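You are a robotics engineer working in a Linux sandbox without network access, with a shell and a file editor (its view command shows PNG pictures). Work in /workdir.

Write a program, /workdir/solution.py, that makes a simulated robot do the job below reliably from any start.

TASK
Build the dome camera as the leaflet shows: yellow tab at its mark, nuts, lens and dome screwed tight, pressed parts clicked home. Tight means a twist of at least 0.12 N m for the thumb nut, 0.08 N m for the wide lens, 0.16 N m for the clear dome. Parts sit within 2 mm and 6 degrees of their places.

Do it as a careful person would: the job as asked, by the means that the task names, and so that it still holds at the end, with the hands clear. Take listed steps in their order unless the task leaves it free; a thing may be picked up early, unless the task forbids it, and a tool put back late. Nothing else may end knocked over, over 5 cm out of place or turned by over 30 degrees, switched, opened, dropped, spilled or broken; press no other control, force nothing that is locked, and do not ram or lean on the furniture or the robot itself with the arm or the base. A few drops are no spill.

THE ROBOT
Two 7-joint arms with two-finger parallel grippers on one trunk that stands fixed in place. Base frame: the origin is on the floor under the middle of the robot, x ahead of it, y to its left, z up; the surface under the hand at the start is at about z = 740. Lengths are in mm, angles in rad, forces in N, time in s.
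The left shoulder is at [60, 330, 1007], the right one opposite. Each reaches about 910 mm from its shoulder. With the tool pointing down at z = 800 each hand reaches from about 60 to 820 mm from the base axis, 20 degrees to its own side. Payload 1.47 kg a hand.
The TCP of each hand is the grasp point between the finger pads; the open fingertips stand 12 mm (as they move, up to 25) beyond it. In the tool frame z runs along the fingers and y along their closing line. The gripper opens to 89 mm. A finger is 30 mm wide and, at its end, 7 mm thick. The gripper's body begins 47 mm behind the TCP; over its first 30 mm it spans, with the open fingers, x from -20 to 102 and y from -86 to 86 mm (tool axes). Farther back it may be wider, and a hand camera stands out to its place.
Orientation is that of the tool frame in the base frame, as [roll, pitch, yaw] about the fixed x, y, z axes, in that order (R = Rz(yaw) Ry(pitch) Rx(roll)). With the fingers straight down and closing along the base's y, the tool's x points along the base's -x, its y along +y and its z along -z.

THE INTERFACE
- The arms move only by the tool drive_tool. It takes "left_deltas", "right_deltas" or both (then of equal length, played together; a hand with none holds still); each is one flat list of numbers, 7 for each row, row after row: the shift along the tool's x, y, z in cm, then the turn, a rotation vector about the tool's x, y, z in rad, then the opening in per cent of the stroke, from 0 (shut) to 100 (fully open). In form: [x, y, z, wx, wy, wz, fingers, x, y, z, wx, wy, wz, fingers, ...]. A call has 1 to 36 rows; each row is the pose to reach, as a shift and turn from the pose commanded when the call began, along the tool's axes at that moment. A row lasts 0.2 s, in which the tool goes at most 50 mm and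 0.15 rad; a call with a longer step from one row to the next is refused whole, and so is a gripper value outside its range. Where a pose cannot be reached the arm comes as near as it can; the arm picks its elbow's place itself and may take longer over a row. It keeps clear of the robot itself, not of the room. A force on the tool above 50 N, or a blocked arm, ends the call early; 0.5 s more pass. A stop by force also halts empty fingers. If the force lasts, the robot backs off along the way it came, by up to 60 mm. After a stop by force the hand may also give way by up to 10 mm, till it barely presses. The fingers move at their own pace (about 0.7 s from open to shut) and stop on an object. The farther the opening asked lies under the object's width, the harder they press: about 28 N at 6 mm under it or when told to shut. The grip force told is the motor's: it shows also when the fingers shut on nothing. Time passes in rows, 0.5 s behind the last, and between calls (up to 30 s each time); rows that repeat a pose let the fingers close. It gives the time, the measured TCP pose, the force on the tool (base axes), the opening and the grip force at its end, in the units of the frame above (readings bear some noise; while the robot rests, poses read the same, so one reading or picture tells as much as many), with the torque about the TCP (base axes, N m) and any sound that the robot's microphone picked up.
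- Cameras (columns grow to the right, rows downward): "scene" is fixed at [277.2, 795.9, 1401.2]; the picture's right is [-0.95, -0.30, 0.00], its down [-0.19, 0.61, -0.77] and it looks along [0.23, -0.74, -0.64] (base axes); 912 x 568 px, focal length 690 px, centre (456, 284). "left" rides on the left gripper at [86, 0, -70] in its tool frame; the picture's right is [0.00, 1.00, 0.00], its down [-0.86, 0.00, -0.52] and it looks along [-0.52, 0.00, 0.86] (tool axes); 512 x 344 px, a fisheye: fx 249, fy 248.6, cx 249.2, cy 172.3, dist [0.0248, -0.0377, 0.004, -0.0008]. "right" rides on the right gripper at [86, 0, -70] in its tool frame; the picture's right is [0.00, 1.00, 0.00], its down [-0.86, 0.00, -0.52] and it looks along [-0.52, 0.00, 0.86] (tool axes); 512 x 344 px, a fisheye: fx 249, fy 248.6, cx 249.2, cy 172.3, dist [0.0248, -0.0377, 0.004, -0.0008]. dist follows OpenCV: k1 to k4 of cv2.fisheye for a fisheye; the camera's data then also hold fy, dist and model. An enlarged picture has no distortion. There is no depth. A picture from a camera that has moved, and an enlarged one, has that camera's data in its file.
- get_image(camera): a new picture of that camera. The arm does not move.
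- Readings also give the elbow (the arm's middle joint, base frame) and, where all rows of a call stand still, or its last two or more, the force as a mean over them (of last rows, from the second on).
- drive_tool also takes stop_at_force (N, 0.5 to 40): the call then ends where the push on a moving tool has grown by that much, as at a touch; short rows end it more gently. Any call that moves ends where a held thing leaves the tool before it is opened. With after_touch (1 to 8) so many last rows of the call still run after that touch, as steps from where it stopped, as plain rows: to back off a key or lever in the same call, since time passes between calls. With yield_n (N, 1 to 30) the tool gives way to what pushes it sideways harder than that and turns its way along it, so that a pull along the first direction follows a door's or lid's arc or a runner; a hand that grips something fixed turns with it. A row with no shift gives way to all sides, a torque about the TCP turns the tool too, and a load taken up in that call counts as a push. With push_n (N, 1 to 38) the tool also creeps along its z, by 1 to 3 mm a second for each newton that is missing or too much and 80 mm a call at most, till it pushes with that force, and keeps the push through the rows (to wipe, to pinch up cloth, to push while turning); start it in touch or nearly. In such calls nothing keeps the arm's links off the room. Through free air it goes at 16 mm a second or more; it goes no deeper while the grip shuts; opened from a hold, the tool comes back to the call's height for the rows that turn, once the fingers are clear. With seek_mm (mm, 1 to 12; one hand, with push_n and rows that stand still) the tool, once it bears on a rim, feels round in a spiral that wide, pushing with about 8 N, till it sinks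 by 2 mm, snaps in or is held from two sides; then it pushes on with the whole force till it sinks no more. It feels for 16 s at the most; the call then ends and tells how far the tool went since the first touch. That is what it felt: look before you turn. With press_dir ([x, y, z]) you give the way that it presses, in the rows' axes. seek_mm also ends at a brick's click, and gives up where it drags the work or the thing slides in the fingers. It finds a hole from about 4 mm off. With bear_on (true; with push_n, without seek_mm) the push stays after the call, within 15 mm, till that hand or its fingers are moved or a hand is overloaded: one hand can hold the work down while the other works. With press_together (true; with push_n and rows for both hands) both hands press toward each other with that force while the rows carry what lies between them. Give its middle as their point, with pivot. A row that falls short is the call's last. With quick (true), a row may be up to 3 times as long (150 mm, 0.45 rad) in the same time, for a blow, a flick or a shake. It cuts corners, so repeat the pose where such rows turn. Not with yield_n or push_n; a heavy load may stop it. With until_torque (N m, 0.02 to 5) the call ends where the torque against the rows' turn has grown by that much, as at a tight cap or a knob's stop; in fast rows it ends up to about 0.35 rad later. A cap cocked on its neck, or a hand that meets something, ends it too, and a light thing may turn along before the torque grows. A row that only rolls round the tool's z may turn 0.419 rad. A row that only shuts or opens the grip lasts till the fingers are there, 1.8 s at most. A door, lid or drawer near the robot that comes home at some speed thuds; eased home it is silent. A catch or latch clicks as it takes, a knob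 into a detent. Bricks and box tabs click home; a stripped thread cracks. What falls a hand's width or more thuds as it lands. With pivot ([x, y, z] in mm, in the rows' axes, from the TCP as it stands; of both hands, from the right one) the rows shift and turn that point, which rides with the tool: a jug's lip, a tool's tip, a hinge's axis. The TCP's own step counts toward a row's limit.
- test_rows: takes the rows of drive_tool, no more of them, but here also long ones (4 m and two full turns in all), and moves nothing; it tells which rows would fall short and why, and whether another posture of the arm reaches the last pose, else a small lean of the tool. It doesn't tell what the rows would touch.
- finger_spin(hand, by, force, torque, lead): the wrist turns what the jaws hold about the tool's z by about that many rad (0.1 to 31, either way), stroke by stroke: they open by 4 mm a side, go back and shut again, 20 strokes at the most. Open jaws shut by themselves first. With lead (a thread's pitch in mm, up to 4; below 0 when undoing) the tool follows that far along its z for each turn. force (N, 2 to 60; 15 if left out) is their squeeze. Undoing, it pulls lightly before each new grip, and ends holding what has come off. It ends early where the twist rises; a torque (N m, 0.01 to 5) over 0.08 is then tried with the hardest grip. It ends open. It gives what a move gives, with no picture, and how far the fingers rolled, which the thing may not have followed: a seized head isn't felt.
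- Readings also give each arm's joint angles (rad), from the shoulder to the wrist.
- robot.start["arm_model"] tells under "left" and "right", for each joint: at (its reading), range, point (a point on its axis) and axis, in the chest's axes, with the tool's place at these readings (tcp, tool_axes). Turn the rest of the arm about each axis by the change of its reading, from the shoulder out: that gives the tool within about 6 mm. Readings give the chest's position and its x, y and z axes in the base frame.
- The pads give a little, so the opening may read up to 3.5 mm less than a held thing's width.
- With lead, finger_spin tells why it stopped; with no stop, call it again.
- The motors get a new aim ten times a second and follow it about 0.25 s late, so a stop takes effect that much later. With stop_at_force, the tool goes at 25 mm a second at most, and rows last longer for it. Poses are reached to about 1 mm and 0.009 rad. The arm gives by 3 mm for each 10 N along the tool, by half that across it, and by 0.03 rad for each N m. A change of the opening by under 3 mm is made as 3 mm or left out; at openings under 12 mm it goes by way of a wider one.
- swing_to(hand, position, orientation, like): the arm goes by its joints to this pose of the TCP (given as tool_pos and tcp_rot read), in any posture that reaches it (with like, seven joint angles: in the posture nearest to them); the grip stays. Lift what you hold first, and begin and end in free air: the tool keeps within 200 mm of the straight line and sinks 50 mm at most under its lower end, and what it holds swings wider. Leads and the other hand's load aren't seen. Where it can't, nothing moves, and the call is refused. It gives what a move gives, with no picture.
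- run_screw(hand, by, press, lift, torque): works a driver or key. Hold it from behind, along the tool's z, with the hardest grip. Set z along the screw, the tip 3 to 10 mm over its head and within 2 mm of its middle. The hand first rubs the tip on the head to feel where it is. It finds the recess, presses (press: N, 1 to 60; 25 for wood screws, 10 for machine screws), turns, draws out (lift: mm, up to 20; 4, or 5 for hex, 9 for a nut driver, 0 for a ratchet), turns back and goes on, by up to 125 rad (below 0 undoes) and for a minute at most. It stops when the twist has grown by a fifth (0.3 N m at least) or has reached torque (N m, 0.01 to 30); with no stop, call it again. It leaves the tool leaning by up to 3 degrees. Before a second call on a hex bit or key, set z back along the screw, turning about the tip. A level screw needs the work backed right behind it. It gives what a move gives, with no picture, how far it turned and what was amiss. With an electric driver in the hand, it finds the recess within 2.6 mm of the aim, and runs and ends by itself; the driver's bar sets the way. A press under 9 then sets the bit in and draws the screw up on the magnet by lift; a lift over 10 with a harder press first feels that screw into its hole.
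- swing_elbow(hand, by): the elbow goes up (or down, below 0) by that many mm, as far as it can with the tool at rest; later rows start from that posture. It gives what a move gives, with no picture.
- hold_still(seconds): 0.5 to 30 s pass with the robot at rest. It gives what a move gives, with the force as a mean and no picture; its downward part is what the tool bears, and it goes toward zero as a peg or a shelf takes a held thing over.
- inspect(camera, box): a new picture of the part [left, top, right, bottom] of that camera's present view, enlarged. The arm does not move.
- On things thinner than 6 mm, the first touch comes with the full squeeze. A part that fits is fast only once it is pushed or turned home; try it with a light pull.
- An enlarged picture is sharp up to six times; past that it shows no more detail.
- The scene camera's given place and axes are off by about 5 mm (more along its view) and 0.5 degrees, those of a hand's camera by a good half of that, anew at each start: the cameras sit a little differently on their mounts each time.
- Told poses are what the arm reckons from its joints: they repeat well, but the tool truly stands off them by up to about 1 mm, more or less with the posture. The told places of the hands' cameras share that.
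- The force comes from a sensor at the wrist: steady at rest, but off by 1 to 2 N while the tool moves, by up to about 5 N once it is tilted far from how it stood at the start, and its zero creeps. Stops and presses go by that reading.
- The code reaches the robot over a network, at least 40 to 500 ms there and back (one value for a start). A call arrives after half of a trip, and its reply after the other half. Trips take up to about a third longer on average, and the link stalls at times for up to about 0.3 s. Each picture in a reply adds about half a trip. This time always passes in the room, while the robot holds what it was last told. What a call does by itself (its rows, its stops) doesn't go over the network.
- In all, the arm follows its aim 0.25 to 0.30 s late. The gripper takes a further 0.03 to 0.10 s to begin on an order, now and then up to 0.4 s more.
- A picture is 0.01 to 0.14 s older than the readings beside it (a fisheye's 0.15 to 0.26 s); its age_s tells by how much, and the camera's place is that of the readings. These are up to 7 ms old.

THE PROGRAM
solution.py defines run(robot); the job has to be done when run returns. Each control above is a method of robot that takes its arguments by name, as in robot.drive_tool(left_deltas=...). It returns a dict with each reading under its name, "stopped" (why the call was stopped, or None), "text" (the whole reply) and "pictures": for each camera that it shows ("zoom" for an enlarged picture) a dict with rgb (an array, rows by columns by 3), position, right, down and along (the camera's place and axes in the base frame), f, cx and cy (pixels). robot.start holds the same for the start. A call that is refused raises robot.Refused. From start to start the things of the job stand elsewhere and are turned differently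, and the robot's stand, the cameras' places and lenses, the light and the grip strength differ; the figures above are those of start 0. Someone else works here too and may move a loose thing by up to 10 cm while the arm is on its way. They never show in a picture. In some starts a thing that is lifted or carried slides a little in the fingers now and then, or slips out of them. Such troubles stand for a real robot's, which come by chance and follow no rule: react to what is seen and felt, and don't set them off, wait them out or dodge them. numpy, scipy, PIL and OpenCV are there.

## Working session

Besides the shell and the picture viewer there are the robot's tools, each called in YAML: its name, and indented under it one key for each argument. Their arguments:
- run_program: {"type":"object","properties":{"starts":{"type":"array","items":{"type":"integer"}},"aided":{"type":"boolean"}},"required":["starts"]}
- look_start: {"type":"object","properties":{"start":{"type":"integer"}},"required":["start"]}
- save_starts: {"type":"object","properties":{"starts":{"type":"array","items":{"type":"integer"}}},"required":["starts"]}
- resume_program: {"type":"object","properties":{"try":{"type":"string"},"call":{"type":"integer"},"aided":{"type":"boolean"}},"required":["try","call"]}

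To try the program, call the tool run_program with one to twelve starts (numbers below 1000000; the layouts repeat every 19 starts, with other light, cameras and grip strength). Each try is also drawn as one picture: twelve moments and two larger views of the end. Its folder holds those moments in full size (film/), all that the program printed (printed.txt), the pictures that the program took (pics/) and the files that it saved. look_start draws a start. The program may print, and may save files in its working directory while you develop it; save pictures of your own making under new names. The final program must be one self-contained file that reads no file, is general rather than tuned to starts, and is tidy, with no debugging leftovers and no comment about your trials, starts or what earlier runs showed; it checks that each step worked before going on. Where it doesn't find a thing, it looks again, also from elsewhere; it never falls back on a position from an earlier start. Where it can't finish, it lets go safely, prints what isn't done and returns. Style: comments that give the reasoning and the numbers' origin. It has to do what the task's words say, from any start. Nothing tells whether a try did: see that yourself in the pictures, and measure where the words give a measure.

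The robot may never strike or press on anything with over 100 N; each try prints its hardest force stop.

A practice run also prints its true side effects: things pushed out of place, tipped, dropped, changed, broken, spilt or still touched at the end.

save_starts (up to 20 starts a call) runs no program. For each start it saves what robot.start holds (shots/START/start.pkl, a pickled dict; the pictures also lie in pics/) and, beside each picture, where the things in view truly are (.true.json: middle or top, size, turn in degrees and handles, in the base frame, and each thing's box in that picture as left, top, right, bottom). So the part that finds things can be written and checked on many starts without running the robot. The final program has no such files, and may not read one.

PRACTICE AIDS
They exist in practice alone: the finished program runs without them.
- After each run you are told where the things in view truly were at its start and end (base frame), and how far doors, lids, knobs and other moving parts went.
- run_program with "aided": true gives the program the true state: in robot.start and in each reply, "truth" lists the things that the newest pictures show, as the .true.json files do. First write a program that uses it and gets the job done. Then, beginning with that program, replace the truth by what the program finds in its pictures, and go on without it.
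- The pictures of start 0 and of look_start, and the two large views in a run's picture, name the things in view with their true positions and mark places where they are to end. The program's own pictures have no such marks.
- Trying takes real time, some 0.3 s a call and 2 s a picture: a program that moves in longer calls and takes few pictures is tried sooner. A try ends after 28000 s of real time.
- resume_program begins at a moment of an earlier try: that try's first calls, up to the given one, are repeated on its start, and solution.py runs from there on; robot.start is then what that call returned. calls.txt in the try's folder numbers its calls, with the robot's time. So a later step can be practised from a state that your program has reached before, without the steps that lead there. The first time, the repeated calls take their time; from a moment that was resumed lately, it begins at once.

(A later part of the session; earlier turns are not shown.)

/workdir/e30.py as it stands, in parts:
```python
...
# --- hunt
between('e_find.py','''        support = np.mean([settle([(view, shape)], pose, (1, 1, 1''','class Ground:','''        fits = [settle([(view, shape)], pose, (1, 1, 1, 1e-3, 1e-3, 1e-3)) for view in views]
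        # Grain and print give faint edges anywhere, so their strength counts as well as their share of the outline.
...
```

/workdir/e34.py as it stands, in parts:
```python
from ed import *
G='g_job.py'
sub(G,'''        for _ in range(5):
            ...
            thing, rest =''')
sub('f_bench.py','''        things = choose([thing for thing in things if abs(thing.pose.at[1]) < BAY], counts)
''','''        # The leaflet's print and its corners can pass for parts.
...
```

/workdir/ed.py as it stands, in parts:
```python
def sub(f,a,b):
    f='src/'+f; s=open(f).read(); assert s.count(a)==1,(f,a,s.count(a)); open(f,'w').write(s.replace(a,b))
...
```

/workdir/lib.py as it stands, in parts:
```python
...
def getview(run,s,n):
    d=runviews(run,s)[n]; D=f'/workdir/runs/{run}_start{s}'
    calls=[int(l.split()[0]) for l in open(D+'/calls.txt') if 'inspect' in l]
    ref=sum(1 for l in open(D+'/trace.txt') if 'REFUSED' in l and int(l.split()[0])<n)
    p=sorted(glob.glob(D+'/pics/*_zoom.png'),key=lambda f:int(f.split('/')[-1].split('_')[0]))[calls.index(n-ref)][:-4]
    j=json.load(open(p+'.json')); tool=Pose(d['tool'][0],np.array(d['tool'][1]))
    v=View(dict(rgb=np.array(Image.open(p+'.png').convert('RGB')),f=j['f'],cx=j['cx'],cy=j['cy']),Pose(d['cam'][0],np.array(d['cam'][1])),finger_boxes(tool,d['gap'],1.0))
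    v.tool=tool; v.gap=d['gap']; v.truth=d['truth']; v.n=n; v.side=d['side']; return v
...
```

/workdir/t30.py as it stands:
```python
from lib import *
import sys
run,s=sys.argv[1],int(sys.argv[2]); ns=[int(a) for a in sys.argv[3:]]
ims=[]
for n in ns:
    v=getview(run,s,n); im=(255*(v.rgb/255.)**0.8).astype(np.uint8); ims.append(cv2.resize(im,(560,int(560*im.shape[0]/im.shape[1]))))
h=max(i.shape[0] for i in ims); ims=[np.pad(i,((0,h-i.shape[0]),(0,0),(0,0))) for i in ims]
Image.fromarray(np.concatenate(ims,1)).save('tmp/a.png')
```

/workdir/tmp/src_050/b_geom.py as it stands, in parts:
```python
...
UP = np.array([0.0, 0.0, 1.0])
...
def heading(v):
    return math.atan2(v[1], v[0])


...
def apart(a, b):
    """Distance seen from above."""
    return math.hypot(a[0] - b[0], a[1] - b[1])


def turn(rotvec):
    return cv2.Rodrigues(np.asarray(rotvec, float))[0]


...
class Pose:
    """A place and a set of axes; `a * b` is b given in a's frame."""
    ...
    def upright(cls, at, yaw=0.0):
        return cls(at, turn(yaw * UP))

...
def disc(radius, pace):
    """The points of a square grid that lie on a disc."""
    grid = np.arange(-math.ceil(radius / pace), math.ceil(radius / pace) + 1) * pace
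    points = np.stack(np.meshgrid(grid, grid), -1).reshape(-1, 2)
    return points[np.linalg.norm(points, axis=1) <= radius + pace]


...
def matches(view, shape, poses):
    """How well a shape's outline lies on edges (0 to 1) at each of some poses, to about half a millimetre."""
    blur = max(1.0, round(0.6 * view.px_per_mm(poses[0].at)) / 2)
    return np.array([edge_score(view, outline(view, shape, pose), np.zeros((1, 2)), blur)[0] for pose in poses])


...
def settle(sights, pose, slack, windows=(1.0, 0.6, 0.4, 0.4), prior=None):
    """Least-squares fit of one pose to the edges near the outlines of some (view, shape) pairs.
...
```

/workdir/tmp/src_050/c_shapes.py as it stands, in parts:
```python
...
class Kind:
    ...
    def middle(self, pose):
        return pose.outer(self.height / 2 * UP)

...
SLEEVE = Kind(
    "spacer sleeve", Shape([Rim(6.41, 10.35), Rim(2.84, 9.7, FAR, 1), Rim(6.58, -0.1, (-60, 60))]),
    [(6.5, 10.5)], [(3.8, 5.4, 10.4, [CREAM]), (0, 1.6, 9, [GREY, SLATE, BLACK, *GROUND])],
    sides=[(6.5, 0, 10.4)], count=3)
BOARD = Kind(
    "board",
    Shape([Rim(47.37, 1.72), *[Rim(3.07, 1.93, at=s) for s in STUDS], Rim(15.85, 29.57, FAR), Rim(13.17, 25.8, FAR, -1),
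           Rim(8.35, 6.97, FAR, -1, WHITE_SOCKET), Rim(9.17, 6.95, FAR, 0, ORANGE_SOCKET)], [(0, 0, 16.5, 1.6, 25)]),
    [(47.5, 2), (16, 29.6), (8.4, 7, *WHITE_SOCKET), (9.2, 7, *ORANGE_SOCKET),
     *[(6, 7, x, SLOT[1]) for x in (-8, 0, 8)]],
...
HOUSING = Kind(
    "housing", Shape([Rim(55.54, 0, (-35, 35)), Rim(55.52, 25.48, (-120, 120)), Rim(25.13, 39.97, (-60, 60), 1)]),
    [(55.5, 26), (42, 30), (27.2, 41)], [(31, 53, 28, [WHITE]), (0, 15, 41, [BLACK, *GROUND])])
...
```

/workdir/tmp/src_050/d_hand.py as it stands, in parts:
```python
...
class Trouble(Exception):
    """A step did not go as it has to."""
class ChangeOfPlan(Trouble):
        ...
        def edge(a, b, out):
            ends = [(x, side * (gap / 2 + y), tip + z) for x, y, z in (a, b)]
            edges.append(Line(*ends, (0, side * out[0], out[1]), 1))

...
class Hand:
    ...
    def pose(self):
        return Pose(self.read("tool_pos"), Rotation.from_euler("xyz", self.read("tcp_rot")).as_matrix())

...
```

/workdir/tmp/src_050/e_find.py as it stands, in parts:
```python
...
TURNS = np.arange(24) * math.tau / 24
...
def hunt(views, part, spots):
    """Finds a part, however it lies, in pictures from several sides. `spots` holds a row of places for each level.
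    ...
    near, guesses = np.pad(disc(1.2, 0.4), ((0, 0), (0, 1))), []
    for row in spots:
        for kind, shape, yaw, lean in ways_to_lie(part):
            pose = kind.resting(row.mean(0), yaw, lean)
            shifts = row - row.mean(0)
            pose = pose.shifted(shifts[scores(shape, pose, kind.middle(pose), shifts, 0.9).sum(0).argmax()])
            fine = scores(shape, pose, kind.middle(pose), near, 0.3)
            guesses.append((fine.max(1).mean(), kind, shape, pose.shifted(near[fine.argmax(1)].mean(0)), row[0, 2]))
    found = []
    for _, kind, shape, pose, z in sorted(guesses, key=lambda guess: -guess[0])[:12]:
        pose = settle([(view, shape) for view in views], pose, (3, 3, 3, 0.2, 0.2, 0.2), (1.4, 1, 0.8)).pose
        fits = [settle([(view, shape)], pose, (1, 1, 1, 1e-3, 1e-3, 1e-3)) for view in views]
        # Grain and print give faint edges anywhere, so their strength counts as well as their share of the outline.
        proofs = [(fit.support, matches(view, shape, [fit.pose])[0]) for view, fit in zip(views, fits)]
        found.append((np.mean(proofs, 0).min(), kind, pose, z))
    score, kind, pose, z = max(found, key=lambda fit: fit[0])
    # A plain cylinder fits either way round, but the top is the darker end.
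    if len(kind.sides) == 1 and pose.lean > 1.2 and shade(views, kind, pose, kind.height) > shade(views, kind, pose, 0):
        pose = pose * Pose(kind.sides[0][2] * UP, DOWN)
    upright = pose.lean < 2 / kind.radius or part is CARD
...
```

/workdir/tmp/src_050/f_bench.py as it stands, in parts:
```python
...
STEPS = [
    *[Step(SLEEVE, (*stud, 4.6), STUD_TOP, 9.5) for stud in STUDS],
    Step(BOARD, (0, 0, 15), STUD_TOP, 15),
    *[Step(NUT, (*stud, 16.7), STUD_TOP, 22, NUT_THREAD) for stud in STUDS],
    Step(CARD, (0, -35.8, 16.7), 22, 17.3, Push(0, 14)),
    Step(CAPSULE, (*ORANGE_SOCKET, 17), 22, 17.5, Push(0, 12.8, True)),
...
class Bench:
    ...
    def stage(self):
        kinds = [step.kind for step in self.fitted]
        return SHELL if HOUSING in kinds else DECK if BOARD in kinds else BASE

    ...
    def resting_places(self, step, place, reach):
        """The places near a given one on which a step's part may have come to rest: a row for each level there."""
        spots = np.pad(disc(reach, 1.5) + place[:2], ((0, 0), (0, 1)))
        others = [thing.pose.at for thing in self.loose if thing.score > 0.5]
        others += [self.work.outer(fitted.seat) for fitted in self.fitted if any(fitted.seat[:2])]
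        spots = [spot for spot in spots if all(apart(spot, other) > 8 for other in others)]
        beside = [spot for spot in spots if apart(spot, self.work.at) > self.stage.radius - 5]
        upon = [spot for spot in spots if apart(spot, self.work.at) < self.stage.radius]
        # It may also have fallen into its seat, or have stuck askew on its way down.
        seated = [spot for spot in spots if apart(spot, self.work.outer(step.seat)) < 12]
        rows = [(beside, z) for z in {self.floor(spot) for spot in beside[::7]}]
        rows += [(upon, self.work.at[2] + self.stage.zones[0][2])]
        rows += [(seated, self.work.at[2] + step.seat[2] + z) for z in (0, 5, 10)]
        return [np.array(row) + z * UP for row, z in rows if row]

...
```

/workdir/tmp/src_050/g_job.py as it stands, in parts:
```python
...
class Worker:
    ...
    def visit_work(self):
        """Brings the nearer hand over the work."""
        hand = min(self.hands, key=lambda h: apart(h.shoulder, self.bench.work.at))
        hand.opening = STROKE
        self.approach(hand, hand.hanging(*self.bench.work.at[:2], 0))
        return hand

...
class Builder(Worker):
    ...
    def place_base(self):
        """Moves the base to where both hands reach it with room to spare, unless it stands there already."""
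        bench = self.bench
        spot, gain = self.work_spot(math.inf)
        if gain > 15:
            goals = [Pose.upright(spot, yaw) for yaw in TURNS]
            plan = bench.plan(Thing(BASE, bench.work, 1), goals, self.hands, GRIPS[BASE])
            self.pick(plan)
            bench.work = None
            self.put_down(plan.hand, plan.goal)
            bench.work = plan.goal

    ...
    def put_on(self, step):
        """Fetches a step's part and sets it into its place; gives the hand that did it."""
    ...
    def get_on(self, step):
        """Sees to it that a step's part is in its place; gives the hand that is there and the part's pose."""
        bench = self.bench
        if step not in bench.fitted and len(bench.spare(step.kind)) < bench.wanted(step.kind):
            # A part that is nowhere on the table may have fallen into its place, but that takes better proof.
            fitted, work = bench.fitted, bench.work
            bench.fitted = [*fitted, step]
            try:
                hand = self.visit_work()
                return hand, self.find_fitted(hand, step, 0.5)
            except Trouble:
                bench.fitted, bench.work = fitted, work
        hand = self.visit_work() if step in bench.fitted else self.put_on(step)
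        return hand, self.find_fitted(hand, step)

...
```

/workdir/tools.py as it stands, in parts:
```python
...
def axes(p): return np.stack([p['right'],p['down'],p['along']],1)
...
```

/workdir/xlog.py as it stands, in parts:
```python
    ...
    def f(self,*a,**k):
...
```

View /workdir/tmp/a.png

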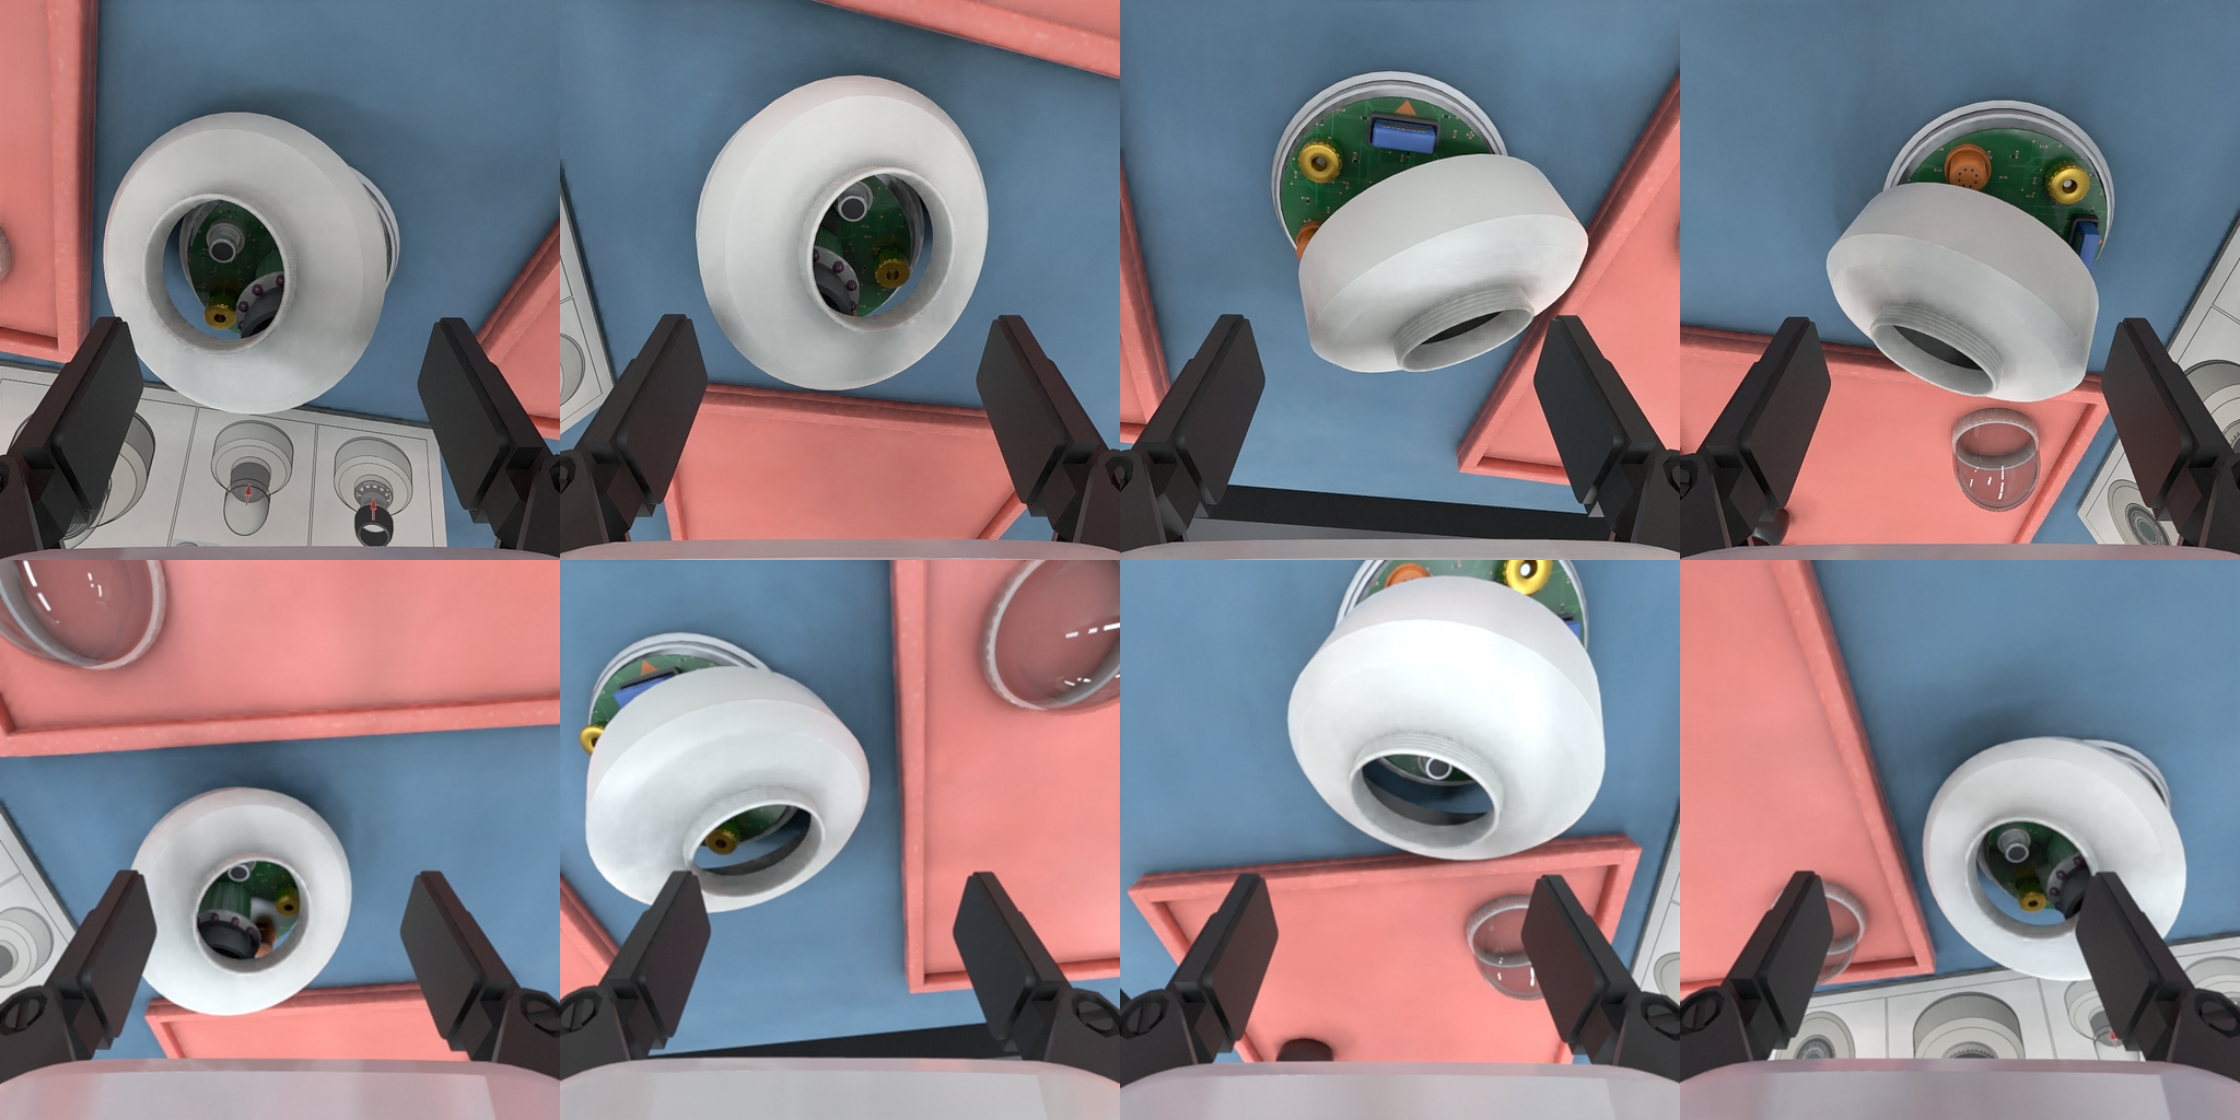

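```bash
cd /workdir && cat > t63.py <<'E'
from lib import *
import time, sys
from multiprocessing import Pool
work=Pose.upright((520,22,740),0)
def test(a):
    ns,place,reach,pace=a
    b=Bench(); b.work=work; b.fitted=STEPS[:14]; step=STEPS[14]
    views=[getview('050',97,n) for n in ns]; t0=time.process_time()
    spots=np.pad(disc(reach, 1.5) + place[:2], ((0, 0), (0, 1)))
    upon=np.array([s for s in spots if apart(s,work.at)<56])
    rows=[upon+(740+z)*UP for z in np.arange(16.7,60,pace)]
    t=hunt(views,step.kind,rows); return ns,pace,len(rows),t.kind.middle(t.pose).round(1),'lean %.2f yaw %.2f score %.2f cpu %.0f'%(t.pose.lean,heading(t.pose.axes[:,2]),t.score,time.process_time()-t0)
if __name__=='__main__':
    jobs=[(ns,np.array(pl),r,p) for ns,pl,r in (([1184,1186,1191,1193],(505,14,0),32),([1214,1216,1218,1223],(520,22,0),56)) for p in (6,10)]
    for r in Pool(4).map(test,jobs): print(*r)
E
nproc; time python3 t63.py; grep -n "def settle" -A32 src/b_geom.py; grep -n "def edge_score" -A22 src/b_geom.py
```

```text
2
[1184, 1186, 1191, 1193] 6 8 [503.4  -4.5 789.8] lean 0.12 yaw -2.17 score 0.34 cpu 99
[1184, 1186, 1191, 1193] 10 5 [505.7  -3.2 781.7] lean 0.08 yaw -1.27 score 0.33 cpu 63
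[1214, 1216, 1218, 1223] 6 8 [495.4  -9.9 782.9] lean 0.11 yaw -1.58 score 0.32 cpu 258
[1214, 1216, 1218, 1223] 10 5 [495.4  -9.9 782.9] lean 0.11 yaw -1.58 score 0.32 cpu 158
316:def settle(sights, pose, slack, windows=(1.0, 0.6, 0.4, 0.4), prior=None):
317-    """Least-squares fit of one pose to the edges near the outlines of some (view, shape) pairs.
318-
319-    `slack` says how far the pose may plausibly lie from `prior` (by default the pose given): mm
320-    along and rad about the frame's axes. The support is the share of the outline found on an edge.
321-    """
322-    prior = prior or pose
323-    slack = np.array(slack, float)
324-
325-    def moved(x):
326-        return Pose(prior.at + x[:3] * slack[:3], turn(x[3:] * slack[3:]) @ prior.axes)
327-
328-    def misses(x):
329-        pose = moved(x)
330-        return np.concatenate([((view.project(pose.outer(marks.points)) - found) * marks.normals).sum(1) / scale
331-                               for view, marks, found, scale in traced])
332-
333-    x = np.r_[pose.at - prior.at, turn_of(pose.axes @ prior.axes.T)] / slack
334-    for window in windows:
335-        traced, size, pixel = [], [], []
336-        for view, shape in sights:
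337-            marks = outline(view, shape, moved(x))
338-            if len(marks.points):
339-                scale = view.px_per_mm(moved(x).outer(marks.points.mean(0)))
340-                offset, strength = trace(view, marks, max(window * scale, 1.5))
341-                traced.append((view, marks, marks.pixels + offset[:, None] * marks.normals, scale))
342-                size += list(strength)
343-                pixel += [1 / scale] * len(strength)
344-        if len(size) < 12:
345-            return Fit(moved(x), 0.0, 0)
346-        size, pixel = np.array(size), np.array(pixel)
347-        # Neighbouring points share their errors, so each counts as good to 0.25 mm only.
348-        weight = np.where(size > 1.5, size / (size + 4), 0) / 0.25
250:def edge_score(view, marks, shifts, blur):
251-    """How well the outline lies on edges for each of some shifts in the picture (0 to 1)."""
252-    if not len(marks.points):
253-        return np.zeros(len(shifts))
254-    places = marks.pixels[:, None] + shifts[None]
255-    across = blur * marks.normals[:, None]
256-    step = view.colours(places + across, blur) - view.colours(places - across, blur)
257-    aside = across[..., ::-1] * (1, -1)
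258-    slant = np.linalg.norm(view.colours(places + aside, blur) - view.colours(places - aside, blur), axis=-1)
259-    size = np.maximum(contrast(step, marks.signs[:, None]) - slant, 0)
260-    return (size / (size + 10)).mean(0)
261-
262-
263-def disc(radius, pace):
264-    """The points of a square grid that lie on a disc."""
265-    grid = np.arange(-math.ceil(radius / pace), math.ceil(radius / pace) + 1) * pace
266-    points = np.stack(np.meshgrid(grid, grid), -1).reshape(-1, 2)
267-    return points[np.linalg.norm(points, axis=1) <= radius + pace]
268-
269-
270-def slide_onto(view, shape, pose, reach):
271-    """Shifts a shape, at its height and by up to `reach` mm, to where its outline fits best."""
272-    for _ in range(2):
real	5m37.101s
user	9m16.553s
sys	0m23.443s
```

```bash
cd /workdir && sed -n 215,482p runs/050_start99/trace.txt | grep -v "  \. [LR] \|LOWER\|= lower\|SWING" | cut -c1-190 | head -90; cat runs/050_start99/printed.txt
```

```text
 145  285.9   = insert True
 147  288.8   FIND_FITTED right spacer sleeve@[ 29.55 -23.1    4.6 ]
 149  290.6     FIT base view 149 [579.56 -70.14 740.26] yaw -90.1 lean 0.001 sup 0.88 n 401 moved [ 0.06 -0.14  0.26] -0.0 
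 150  290.6    FIT spacer sleeve view 150 [555.91 -99.59 744.74] yaw -90.1 lean 0.003 sup 0.84 n 125 moved [-0.48 -0.05  0.14] -0.0 
 150  290.6   = find_fitted [-0.08 -0.52 -0.12] y0.0
 150  290.6  DO board@[ 0  0 15] 0
 150  290.6   PICK Plan(0.0 left base[580. -70. 740.] y-1.57 held[-16.44  -0.    34.75] lean0.00 -> (array([580., -70., 740.]), -1.57))
 153  300.6     FIT base view 153 [580.29 -71.1  740.21] yaw -90.1 lean 0.000 sup 0.85 n 431 moved [ 0.73 -0.97 -0.05] -0.1 
 153  300.6    GRASP Plan(0.0 left base[580. -70. 740.] y-1.57 held[-16.44  -0.    34.75] lean0.00 -> (array([580., -70., 740.]), -1.57)) [580.29 -71.1  740.21] y-90.1
 153  300.6     CLOSE_ON left [587.45 -85.9  774.96] y-64.2 72.221
 156  308.8   PUT_DOWN left [580. -70. 740.] y-90.0
 157  310.8    TROUBLE put_down the left hand was stopped on its way: stopped in row 7 (left hand): the held thing left the tool; the commanded pose is now the measured one
 157  310.8  WITHDRAW
 160  317.1  SURVEY board
 201  386.6   LEARN 12 missing [] work (array([588.15, -86.08, 740.42]), -1.57) leaflet [(np.float64(799.0), 0.0)] trays 2
 201  386.6      nut[488. -40.]0.79 seal[ 545. -224.]0.91 microphone[602.  -5.]0.68 dome[ 629. -259.]0.68 housing[ 591. -383.]0.89 capsule[551. 147.]0.94 nut[594. 193.]0.84 ring[ 466. -243.]
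 208  426.6    FIT base view 208 [587.81 -85.58 739.75] yaw -90.1 lean 0.001 sup 0.93 n 431 moved [-0.35  0.5  -0.68] -0.1 
 208  426.6    FIT base view 208 [587.81 -85.58 739.74] yaw -90.1 lean 0.001 sup 0.93 n 431 moved [-0.34  0.5  -0.68] -0.1 
 208  426.6    FIT base view 208 [587.82 -85.59 739.7 ] yaw -77.2 lean 0.001 sup 0.56 n 431 moved [-0.34  0.49 -0.72] 12.9 
 208  426.6    FIT base view 208 [587.81 -85.59 739.71] yaw -30.0 lean 0.001 sup 0.55 n 431 moved [-0.34  0.49 -0.71] 60.0 
 208  426.6    FIT base view 208 [587.8  -85.61 739.73] yaw 14.0 lean 0.001 sup 0.64 n 431 moved [-0.35  0.47 -0.69] 104.1 
 208  426.6    FIT base view 208 [587.79 -85.55 739.72] yaw 37.8 lean 0.001 sup 0.72 n 431 moved [-0.36  0.53 -0.71] 127.8 
 208  426.6    FIT base view 208 [587.8  -85.57 739.69] yaw 43.9 lean 0.000 sup 0.60 n 431 moved [-0.35  0.51 -0.74] 133.9 
 208  426.6    FIT base view 208 [587.81 -85.59 739.71] yaw 98.4 lean 0.000 sup 0.54 n 431 moved [-0.34  0.49 -0.72] -171.6 
 208  426.6    FIT base view 208 [587.82 -85.57 739.67] yaw 134.4 lean 0.000 sup 0.60 n 431 moved [-0.33  0.51 -0.76] -135.6 
 208  426.6    FIT base view 208 [587.82 -85.63 739.69] yaw 142.0 lean 0.000 sup 0.74 n 431 moved [-0.34  0.45 -0.73] -128.0 
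 208  426.6    FIT base view 208 [587.8  -85.56 739.71] yaw 165.7 lean 0.000 sup 0.63 n 431 moved [-0.35  0.52 -0.71] -104.2 
 208  426.6    FIT base view 208 [587.83 -85.6  739.63] yaw -155.8 lean 0.001 sup 0.52 n 431 moved [-0.32  0.48 -0.79] -65.8 
 208  426.6    FIT base view 208 [587.82 -85.57 739.69] yaw -103.9 lean 0.000 sup 0.64 n 431 moved [-0.33  0.51 -0.74] -13.8 
 208  426.6  RECOVER board@[ 0  0 15]
 208  426.6   EXAMINE board@[ 0  0 15] [690.46 222.27 749.37] 12
 218  452.1    HUNT board  [212, 214, 216, 218] levels [748] at [691.93 223.12 762.8 ] axis [0. 0. 1.] lean 0 sup 0.76 None cpu 4
 218  452.1   = examine board[692. 223. 748.]
 218  452.1  DO board@[ 0  0 15] 0
 218  452.1   PICK Plan(0.0 left base[588. -86. 740.] y-1.57 held[23.1  -0.   36.88] lean0.00 -> (array([580., -70., 740.]), -1.57))
 220  461.8     FIT base view 220 [589.12 -85.67 739.98] yaw -90.1 lean 0.001 sup 0.90 n 431 moved [ 1.31 -0.09  0.24] 0.0 
 220  461.8    GRASP Plan(0.0 left base[588. -86. 740.] y-1.57 held[23.1  -0.   36.88] lean0.00 -> (array([580., -70., 740.]), -1.57)) [589.12 -85.67 739.98] y-90.1
 220  461.8     CLOSE_ON left [566.02 -85.63 776.87] y-0.1 63.900
 223  469.3   PUT_DOWN left [580. -70. 740.] y-90.0
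 228  478.6   PICK Plan(0.3 left board[692. 223. 748.] y-0.25 held[ 0.    0.   38.95] lean0.00 -> (array([580., -70., 755.]), -1.57))
 231  494.5     FIT board view 231 [692.77 222.51 747.82] yaw -0.6 lean 0.001 sup 0.66 n 433 moved [ 0.84 -0.61 -0.18] 13.5 
 231  494.5     FIT board view 231 [692.75 222.54 747.8 ] yaw -128.6 lean 0.001 sup 0.82 n 433 moved [ 0.82 -0.58 -0.2 ] -114.5 
 231  494.5     FIT board view 231 [692.8  222.5  747.85] yaw -0.6 lean 0.001 sup 0.67 n 433 moved [ 0.87 -0.62 -0.15] 13.5 
 231  494.5     FIT board view 231 [692.56 222.62 747.66] yaw 60.2 lean 0.000 sup 0.57 n 376 moved [ 0.63 -0.5  -0.34] 74.2 
 231  494.5     FIT board view 231 [692.54 222.62 747.65] yaw 60.2 lean 0.000 sup 0.56 n 376 moved [ 0.61 -0.5  -0.35] 74.2 
 231  494.5     FIT board view 231 [692.83 222.53 747.84] yaw 103.4 lean 0.001 sup 0.67 n 433 moved [ 0.9  -0.59 -0.16] 117.5 
 231  494.5     FIT board view 231 [692.84 222.57 747.91] yaw 154.2 lean 0.000 sup 0.52 n 433 moved [ 0.91 -0.55 -0.09] 168.3 
 231  494.5     FIT board view 231 [692.66 222.59 747.76] yaw 164.3 lean 0.000 sup 0.52 n 420 moved [ 0.73 -0.53 -0.24] 178.4 
 231  494.5     FIT board view 231 [692.82 222.58 747.89] yaw -172.3 lean 0.000 sup 0.52 n 397 moved [ 0.89 -0.54 -0.11] -158.3 
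 231  494.5     FIT board view 231 [693.66 219.1  747.94] yaw -133.8 lean 0.000 sup 0.34 n 434 moved [ 1.73 -4.02 -0.06] -119.8 
 231  494.5     FIT board view 231 [692.72 222.53 747.83] yaw -119.2 lean 0.000 sup 0.53 n 419 moved [ 0.79 -0.59 -0.17] -105.2 
 231  494.5     FIT board view 231 [692.6  222.58 747.72] yaw -68.1 lean 0.000 sup 0.52 n 405 moved [ 0.67 -0.54 -0.28] -54.1 
 231  494.5     FIT board view 231 [692.78 222.54 747.91] yaw -59.9 lean 0.000 sup 0.53 n 396 moved [ 0.85 -0.58 -0.09] -45.8 
 231  494.5    TROUBLE pick the board is turned another way than it seemed
 231  494.5  WITHDRAW
 234  503.3  DO board@[ 0  0 15] 0
 234  503.3   PICK Plan(0.3 left board[693. 223. 748.] y-2.24 held[ 0.    0.   38.95] lean0.00 -> (array([580., -70., 755.]), -1.57))
 237  522.5     FIT board view 237 [691.27 222.54 748.08] yaw -128.7 lean 0.000 sup 0.91 n 433 moved [-1.48  0.    0.28] -0.1 
 237  522.5     FIT board view 237 [691.27 222.54 748.08] yaw -128.7 lean 0.000 sup 0.92 n 433 moved [-1.48  0.    0.28] -0.1 
 237  522.5     FIT board view 237 [691.37 222.64 747.97] yaw -98.3 lean 0.000 sup 0.50 n 433 moved [-1.38  0.1   0.17] 30.3 
 237  522.5     FIT board view 237 [691.33 222.58 747.99] yaw -67.5 lean 0.000 sup 0.46 n 433 moved [-1.43  0.04  0.19] 61.1 
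 237  522.5     FIT board view 237 [691.35 222.61 747.98] yaw -24.7 lean 0.000 sup 0.61 n 401 moved [-1.41  0.07  0.19] 103.8 
 237  522.5     FIT board view 237 [691.3  222.53 748.05] yaw -0.6 lean 0.000 sup 0.69 n 433 moved [-1.46 -0.01  0.25] 127.9 
 237  522.5     FIT board view 237 [691.32 222.57 748.01] yaw 32.0 lean 0.000 sup 0.48 n 433 moved [-1.43  0.04  0.21] 160.6 
 237  522.5     FIT board view 237 [691.37 222.55 748.02] yaw 60.8 lean 0.000 sup 0.49 n 424 moved [-1.38  0.01  0.22] -170.7 
 237  522.5     FIT board view 237 [691.31 222.49 748.12] yaw 89.6 lean 0.000 sup 0.53 n 397 moved [-1.44 -0.05  0.33] -141.8 
 237  522.5     FIT board view 237 [691.34 222.58 748.04] yaw 103.2 lean 0.000 sup 0.72 n 418 moved [-1.41  0.04  0.24] -128.2 
 237  522.5     FIT board view 237 [691.34 222.66 747.96] yaw 157.6 lean 0.000 sup 0.52 n 433 moved [-1.41  0.12  0.16] -73.8 
 237  522.5     FIT board view 237 [691.4  222.67 747.92] yaw 162.5 lean 0.000 sup 0.52 n 433 moved [-1.35  0.13  0.12] -68.9 
 237  522.5     FIT board view 237 [691.39 222.62 747.97] yaw -171.1 lean 0.000 sup 0.53 n 414 moved [-1.37  0.08  0.17] -42.6 
 237  522.5    GRASP Plan(0.3 left board[693. 223. 748.] y-2.24 held[ 0.    0.   38.95] lean0.00 -> (array([580., -70., 755.]), -1.57)) [691.27 222.54 748.08] y-128.7
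 237  522.5     CLOSE_ON left [691.27 222.54 787.03] y-128.7 32
 243  535.4    FIT board view 243 [578.92 -22.9  776.91] yaw -91.1 lean 0.010 sup 0.81 n 334 moved [-0.19 -0.27 -0.56] -0.6 
 243  535.4    FIT board view 243 [578.95 -22.75 776.8 ] yaw -91.1 lean 0.011 sup 0.81 n 334 moved [-0.14 -0.1  -0.68] -0.6 
 244  535.4    FIT base view 244 [580.17 -70.16 740.13] yaw -90.2 lean 0.001 sup 0.92 n 260 moved [ 0.17 -0.16  0.13] -0.2 
 244  535.4   INSERT left board@[ 0  0 15] [580.36 -70.41 795.01] y-89.6
 250  546.4   = insert True
 252  548.8   FIND_FITTED left board@[ 0  0 15]
 254  550.5     FIT base with its board view 254 [580.24 -69.88 739.89] yaw -90.4 lean 0.000 sup 0.58 n 339 moved [ 0.07  0.28 -0.24] -0.1 
 255  550.5    FIT board view 255 [580.03 -70.02 755.72] yaw -91.2 lean 0.020 sup 0.44 n 440 moved [-0.14  0.14  0.59] -1.0 
 255  550.5   = find_fitted [ 0.15 -0.21  0.84] y-0.8
 255  550.5  DO thumb nut@[ 0.  37.5 16.7] 0
 255  550.5   PRESENT right thumb nut@[ 0.  37.5 16.7]
 255  550.5    PICK Plan(0.3 right base with its board[580. -70. 740.] y-1.58 held[ 0.    0.   60.95] lean0.00 -> (array([580.24, -69.88, 739.89]), -2.46))
 258  565.2      FIT base with its board view 258 [582.2  -70.88 739.85] yaw -94.8 lean 0.000 sup 0.45 n 313 moved [ 1.96 -1.01 -0.03] -4.5 
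 258  565.2     GRASP Plan(0.3 right base with its board[580. -70. 740.] y-1.58 held[ 0.    0.   60.95] lean0.00 -> (array([580.24, -69.88, 739.89]), -2.46)) [582.2  -70.88 739.85] y-94.8
 258  565.2      CLOSE_ON right [582.2  -70.88 800.8 ] y-19.8 32
 265  575.6     FIT base with its board view 265 [576.87 -69.83 739.99] yaw -144.6 lean 0.002 sup 0.39 n 311 moved [-4.06  0.56  0.24] -3.9 
 265  575.6     TROUBLE find_work the base with its board is not where it was
 265  575.6  WITHDRAW
board: the left hand was stopped on its way: stopped in row 7 (left hand): the held thing left the tool; the commanded pose is now the measured one
board: the board is turned another way than it seemed
thumb nut: the base with its board is not where it was
thumb nut: the thumb nut does not go in
thumb nut: the fingers do not get round the part
thumb nut: the thumb nut is not in its place
thumb nut: the base with its board is not where it was
night module: the night module has slid in the fingers
night module: the night module is turned another way than it seemed
light seal: the light seal has slid in the fingers
light seal: the right hand was stopped on its way: stopped in row 5 (right hand): the held thing left the tool; the commanded pose is now the measured one
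The dome camera is built.
```

```bash
cd /workdir && python3 t30.py 050 99 153 208 220 244 && cat > t64.py <<'E'
from lib import *
import time, sys
ns=[1184,1186,1191,1193]
views=[getview('050',97,n) for n in ns]
shape=HOUSING.round_shape
t0=time.process_time()
for z in (785,795):
  for lean,yaw in ((0.1,-2.2),(0.35,-2.5),(0.35,-1.8),(0.52,-2.2)):
    axes=turn(yaw*UP)@turn((0,lean,0)); pose=Pose(np.array([502,-4,z])-20.5*axes[:,2],axes)
    for win in ((1.4,1,0.8),(6,4,2.5,1.4,1,0.8)):
        p=settle([(v,shape) for v in views],pose,(6,6,6,0.2,0.2,0.2),win).pose
        fits=[settle([(v,shape)],p,(1,1,1,1e-3,1e-3,1e-3)) for v in views]
        pr=np.mean([(f.support,matches(v,shape,[f.pose])[0]) for v,f in zip(views,fits)],0)
        print(z,lean,yaw,len(win),HOUSING.middle(p).round(1),'lean %.2f yaw %.2f'%(p.lean,heading(p.axes[:,2])),pr.round(2))
print(time.process_time()-t0)
E
python3 t64.py; ls runs/050_start97/film | head -30
```

```text
785 0.1 -2.2 3 [502.5  -4.  785.4] lean 0.13 yaw -2.32 [0.33 0.31]
785 0.1 -2.2 6 [502.5  -4.6 788.7] lean 0.17 yaw -2.46 [0.37 0.34]
785 0.35 -2.5 3 [502.4  -3.7 784.9] lean 0.38 yaw -2.48 [0.36 0.34]
785 0.35 -2.5 6 [502.3  -4.5 784.6] lean 0.52 yaw -2.32 [0.93 0.83]
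785 0.35 -1.8 3 [502.7  -3.9 784. ] lean 0.38 yaw -1.82 [0.32 0.27]
785 0.35 -1.8 6 [502.3  -4.5 784.6] lean 0.52 yaw -2.32 [0.93 0.83]
785 0.52 -2.2 3 [502.3  -4.5 784.7] lean 0.52 yaw -2.33 [0.91 0.83]
785 0.52 -2.2 6 [502.3  -4.5 784.6] lean 0.52 yaw -2.32 [0.93 0.83]
795 0.1 -2.2 3 [502.4  -4.4 794.2] lean 0.11 yaw -2.40 [0.29 0.28]
795 0.1 -2.2 6 [502.4  -4.5 791. ] lean 0.15 yaw -2.45 [0.35 0.32]
795 0.35 -2.5 3 [501.4  -4.3 793.7] lean 0.35 yaw -2.51 [0.34 0.33]
795 0.35 -2.5 6 [502.3  -4.7 784.5] lean 0.53 yaw -2.31 [0.92 0.82]
795 0.35 -1.8 3 [502.1  -4.4 795.7] lean 0.35 yaw -1.85 [0.29 0.28]
795 0.35 -1.8 6 [502.3  -4.5 784.6] lean 0.52 yaw -2.32 [0.93 0.83]
795 0.52 -2.2 3 [501.5  -4.3 794.1] lean 0.53 yaw -2.20 [0.23 0.24]
795 0.52 -2.2 6 [502.3  -4.5 784.6] lean 0.52 yaw -2.32 [0.94 0.83]
1.447080567
00_0s.png
01_74s.png
02_224s.png
03_444s.png
04_851s.png
05_1166s.png
06_1439s.png
07_1964s.png
08_2712s.png
09_3359s.png
10_3945s.png
11_4600s.png
```

View /workdir/tmp/a.png

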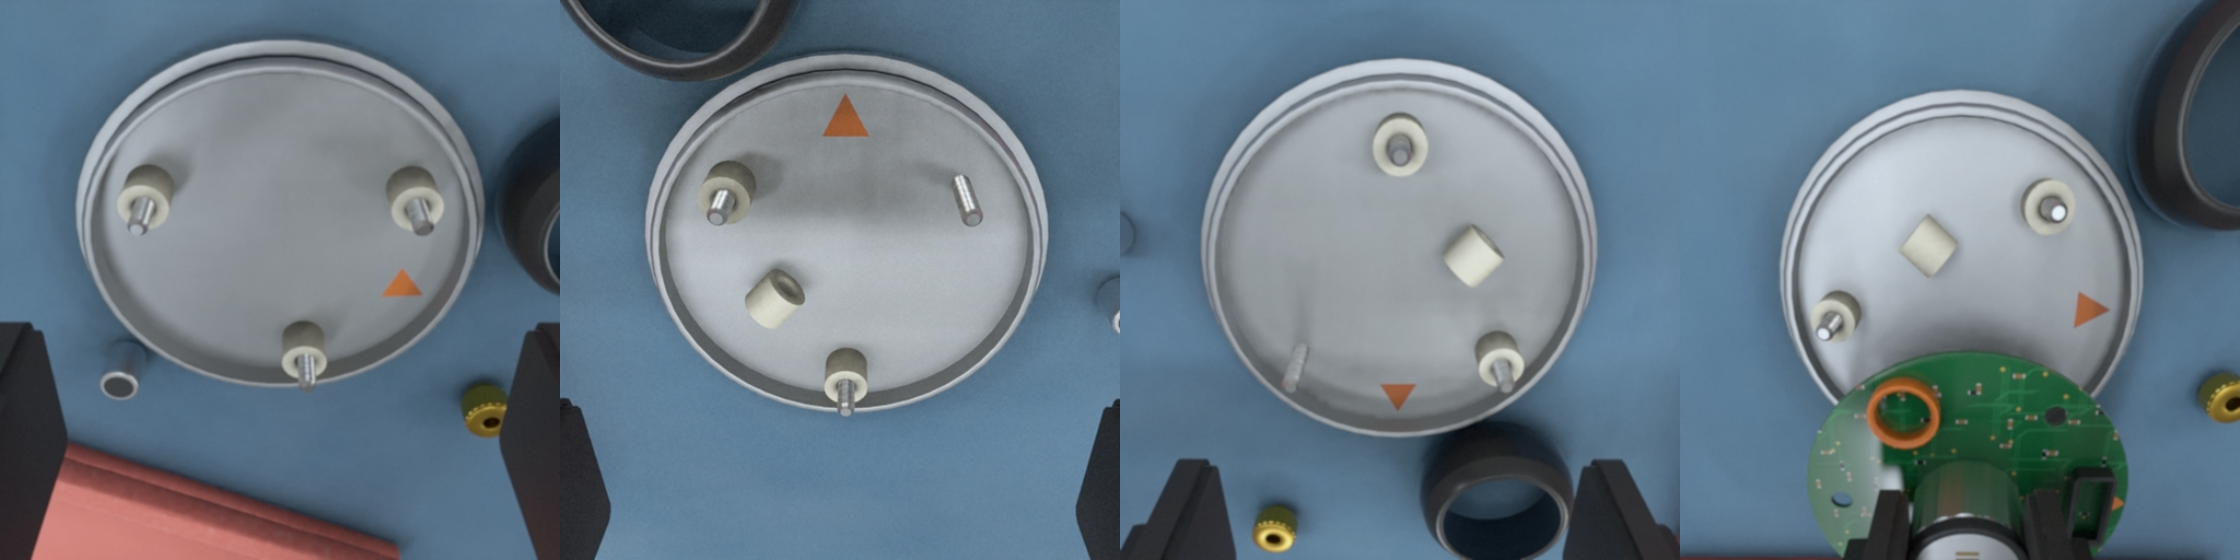

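```bash
cd /workdir && cat > e35.py <<'E'
from ed import *
sub('f_bench.py', "beside = [spot for spot in spots if apart(spot, self.work.at) > self.stage.radius - 5]",
    "# A part that leans on the work still reaches the ground with its far edge.\n"
    "        beside = [spot for spot in spots if apart(spot, self.work.at) + step.kind.radius > self.stage.radius]")
sub('e_find.py', """    found = []
    for _, kind, shape, pose, z in sorted(guesses, key=lambda guess: -guess[0])[:12]:
        pose = settle([(view, shape) for view in views], pose, (3, 3, 3, 0.2, 0.2, 0.2), (1.4, 1, 0.8)).pose
""", """    # The leans tried are 0.17 rad apart, so an edge may lie a tenth of the part's radius from the nearest guess.
    found, windows = [], [*(window for window in (6, 4, 2.5) if window < 0.12 * part.radius), 1.4, 1, 0.8]
    for _, kind, shape, pose, z in sorted(guesses, key=lambda guess: -guess[0])[:12]:
        pose = settle([(view, shape) for view in views], pose, (3, 3, 3, 0.2, 0.2, 0.2), windows).pose
""")
sub('g_job.py', """        if gain > 15:
            goals = [Pose.upright(spot, yaw) for yaw in TURNS]""", """        if gain > 15 and apart(spot, bench.work.at) > 10:
            goals = [Pose.upright(spot, yaw) for yaw in TURNS]""")
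sub('g_job.py', """        hand = self.visit_work() if step in bench.fitted else self.put_on(step)
""", """        # The sleeves sit loose, so a jolt can throw one off; they are checked again before the board hides them.
        if step.kind is BOARD and step not in bench.fitted and not all(map(self.see_through, STEPS[:SLEEVE.count])):
            raise Trouble("a spacer sleeve is missing")
        hand = self.visit_work() if step in bench.fitted else self.put_on(step)
""")
E
python3 e35.py && awk 'length>120' src/*.py; ./mk.sh xlog.py; cat res.sh xres.py mk.sh; cat > t65.py <<'E'
from lib import *
import time, sys
from multiprocessing import Pool
work=Pose.upright((520,22,740),0)
def test(a):
    ns,place,reach=a
    b=Bench(); b.work=work; b.fitted=STEPS[:14]; step=STEPS[14]
    views=[getview('050',97,n) for n in ns]; t0=time.process_time()
    rows=b.resting_places(step,place,reach)
    t=hunt(views,step.kind,rows); return ns,[r[0,2] for r in rows],t.kind.middle(t.pose).round(1),'lean %.2f yaw %.2f score %.2f cpu %.0f'%(t.pose.lean,heading(t.pose.axes[:,2]),t.score,time.process_time()-t0)
if __name__=='__main__':
    jobs=[(ns,np.array(pl),r) for ns,pl,r in (([1184,1186,1191,1193],(505.5,14.8,0),32),([1214,1216,1218,1223],(520,22,0),56))]
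    for r in Pool(2).map(test,jobs): print(*r)
E
time python3 t65.py; grep -n "EXAMINE" runs/050_start97/trace.txt | sed -n 8,12p
```

```text
#!/bin/sh
# res.sh RUN TAG files... : build solution.py with that checkpoint embedded, print the call to resume from
cd /workdir
python3 - "$1" "$2" <<'PY'
import sys,glob,pickle
run=glob.glob('/workdir/runs/%s*'%sys.argv[1])[0]
b=open(run+'/ck_%s.pkl'%sys.argv[2],'rb').read(); d=pickle.loads(b)
open('/workdir/tmp/ck.py','w').write('CK=%r\n'%b)
print(run.split('/')[-1],[l.strip() for l in open(run+'/calls.txt') if 'hold_still' in l and abs(float(l.split()[1])-d['clock'])<0.25])
PY
shift; shift
./mk.sh tmp/ck.py "$@"
from numpy import array

def resumed(robot,mounts,work,yaw,nfitted,nfinished=None):
    robot.start=robot.hold_still(seconds=0.5)
    robot.start['arm_model']={'left': {'at': [0.91036, -0.64996, -0.50719, 2.19074, -0.29775, 1.53729, -2.63772], 'range': [[-3.05433, 3.05433], [-2.02458, 2.05949], [-3.05433, 3.05433], [-0.05236, 3.15905], [-3.05433, 3.05433], [-1.65806, 3.10669], [-3.05433, 3.05433]], 'point': [[60.0, 330.0, 0.0], [60.0, 330.0, 0.0], [-48.8, 470.0, 233.3], [-6.2, 456.8, 261.0], [306.7, 310.4, 324.1], [306.7, 310.4, 324.1], [373.3, 273.6, 227.2]], 'axis': [[0.0, 0.0, -1.0], [0.7897, 0.6135, 0.0], [0.3712, -0.4779, -0.7961], [0.4531, 0.8416, -0.2939], [-0.8753, 0.4825, 0.032], [0.4827, 0.8758, -0.0007], [-0.001, 0.0014, 1.0]], 'slides': [False, False, False, False, False, False, False], 'tcp': [373.5, 273.3, 77.4], 'tool_axes': [[-1.0, -0.0002, -0.001], [-0.0002, 1.0, -0.0014], [0.001, -0.0014, -1.0]]}, 'right': {'at': [0.7484, -0.14347, -0.23719, 1.95826, -0.03578, 1.32261, -2.61939], 'range': [[-3.05433, 3.05433], [-2.02458, 2.05949], [-3.05433, 3.05433], [-0.05236, 3.15905], [-3.05433, 3.05433], [-1.65806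, 3.10669], [-3.05433, 3.05433]], 'point': [[60.0, -330.0, 0.0], [60.0, -330.0, 0.0], [29.3, -358.5, 290.0], [74.7, -333.2, 297.3], [380.3, -160.4, 288.4], [380.3, -160.4, 288.4], [446.3, -122.6, 191.4]], 'axis': [[0.0, 0.0, 1.0], [-0.6805, 0.7328, 0.0], [-0.1048, -0.0973, 0.9897], [-0.491, 0.8705, 0.0336], [0.8403, 0.4835, -0.2452], [-0.4989, 0.8666, -0.0011], [0.0009, -0.0007, -1.0]], 'slides': [False, False, False, False, False, False, False], 'tcp': [446.4, -122.7, 41.6], 'tool_axes': [[-1.0, -0.0001, -0.0009], [-0.0001, 1.0, -0.0007], [0.0009, -0.0007, -1.0]]}}
    robot.start['chest position']=[-0.0, -0.0, 1007.0]
    robot.start['pictures']={'left': {'f': 249.0, 'fy': 248.6, 'cx': 249.2, 'cy': 172.3, 'dist': array([ 0.0248, -0.0377,  0.004 , -0.0008])}, 'right': {'f': 249.0, 'fy': 248.6, 'cx': 249.2, 'cy': 172.3, 'dist': array([ 0.0248, -0.0377,  0.004 , -0.0008])}}
    b=Builder(robot)
    for h,m in zip(b.hands,mounts): h.mount=Pose(m,MOUNT.axes); h.opening=h.gap
    b.bench.work=Pose.upright(work,math.radians(yaw)); b.bench.fitted=list(STEPS[:nfitted]); b.bench.finished=list(STEPS[:nfinished or nfitted-1])
    return b
def tru(h,p,names):
    h.look(p,60); T=_S['truth']; o=[]
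    for n in names:
        c=[t for t in T if n in t['name'] and 'centre' in t]
        if c: t=min(c,key=lambda t:apart(t['centre'],p)); o.append('%s %s z%s y%d'%(n,[round(x) for x in t['centre'][:2]],t['foot_top_z'][0],t['yaw']))
    return ' '.join(o)
def run(robot):
    try: main(robot)
    except Exception: print(traceback.format_exc())
#!/bin/sh
cd /workdir
cat src/[a-y]*.py "$@" > /workdir/solution.py
python3 -m py_compile solution.py
[1184, 1186, 1191, 1193] [np.float64(740.0), np.float64(756.7), np.float64(744.0), np.float64(749.0), np.float64(754.0)] [502.3  -4.5 785.4] lean 0.52 yaw -2.32 score 0.83 cpu 31
[1214, 1216, 1218, 1223] [np.float64(740.0), np.float64(756.7), np.float64(744.0), np.float64(749.0), np.float64(754.0)] [504.3  -0.9 773.7] lean 0.19 yaw -2.24 score 0.43 cpu 68
1734:1177 2297.3   EXAMINE housing@[0 0 4] [505.92  15.08 818.91] 32
1748:1193 2347.9   EXAMINE housing@[0 0 4] [482.53 -38.15 750.  ] 39.750
1763:1210 2397.1   EXAMINE housing@[0 0 4] [520.16  22.19 740.08] 56.000
1851:1313 2643.3   EXAMINE housing@[0 0 4] [505.92  15.08 818.91] 32
1859:1323 2690.8   EXAMINE housing@[0 0 4] [482.1  -37.92 750.  ] 39.750
real	1m4.869s
user	1m34.022s
sys	0m5.672s
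```

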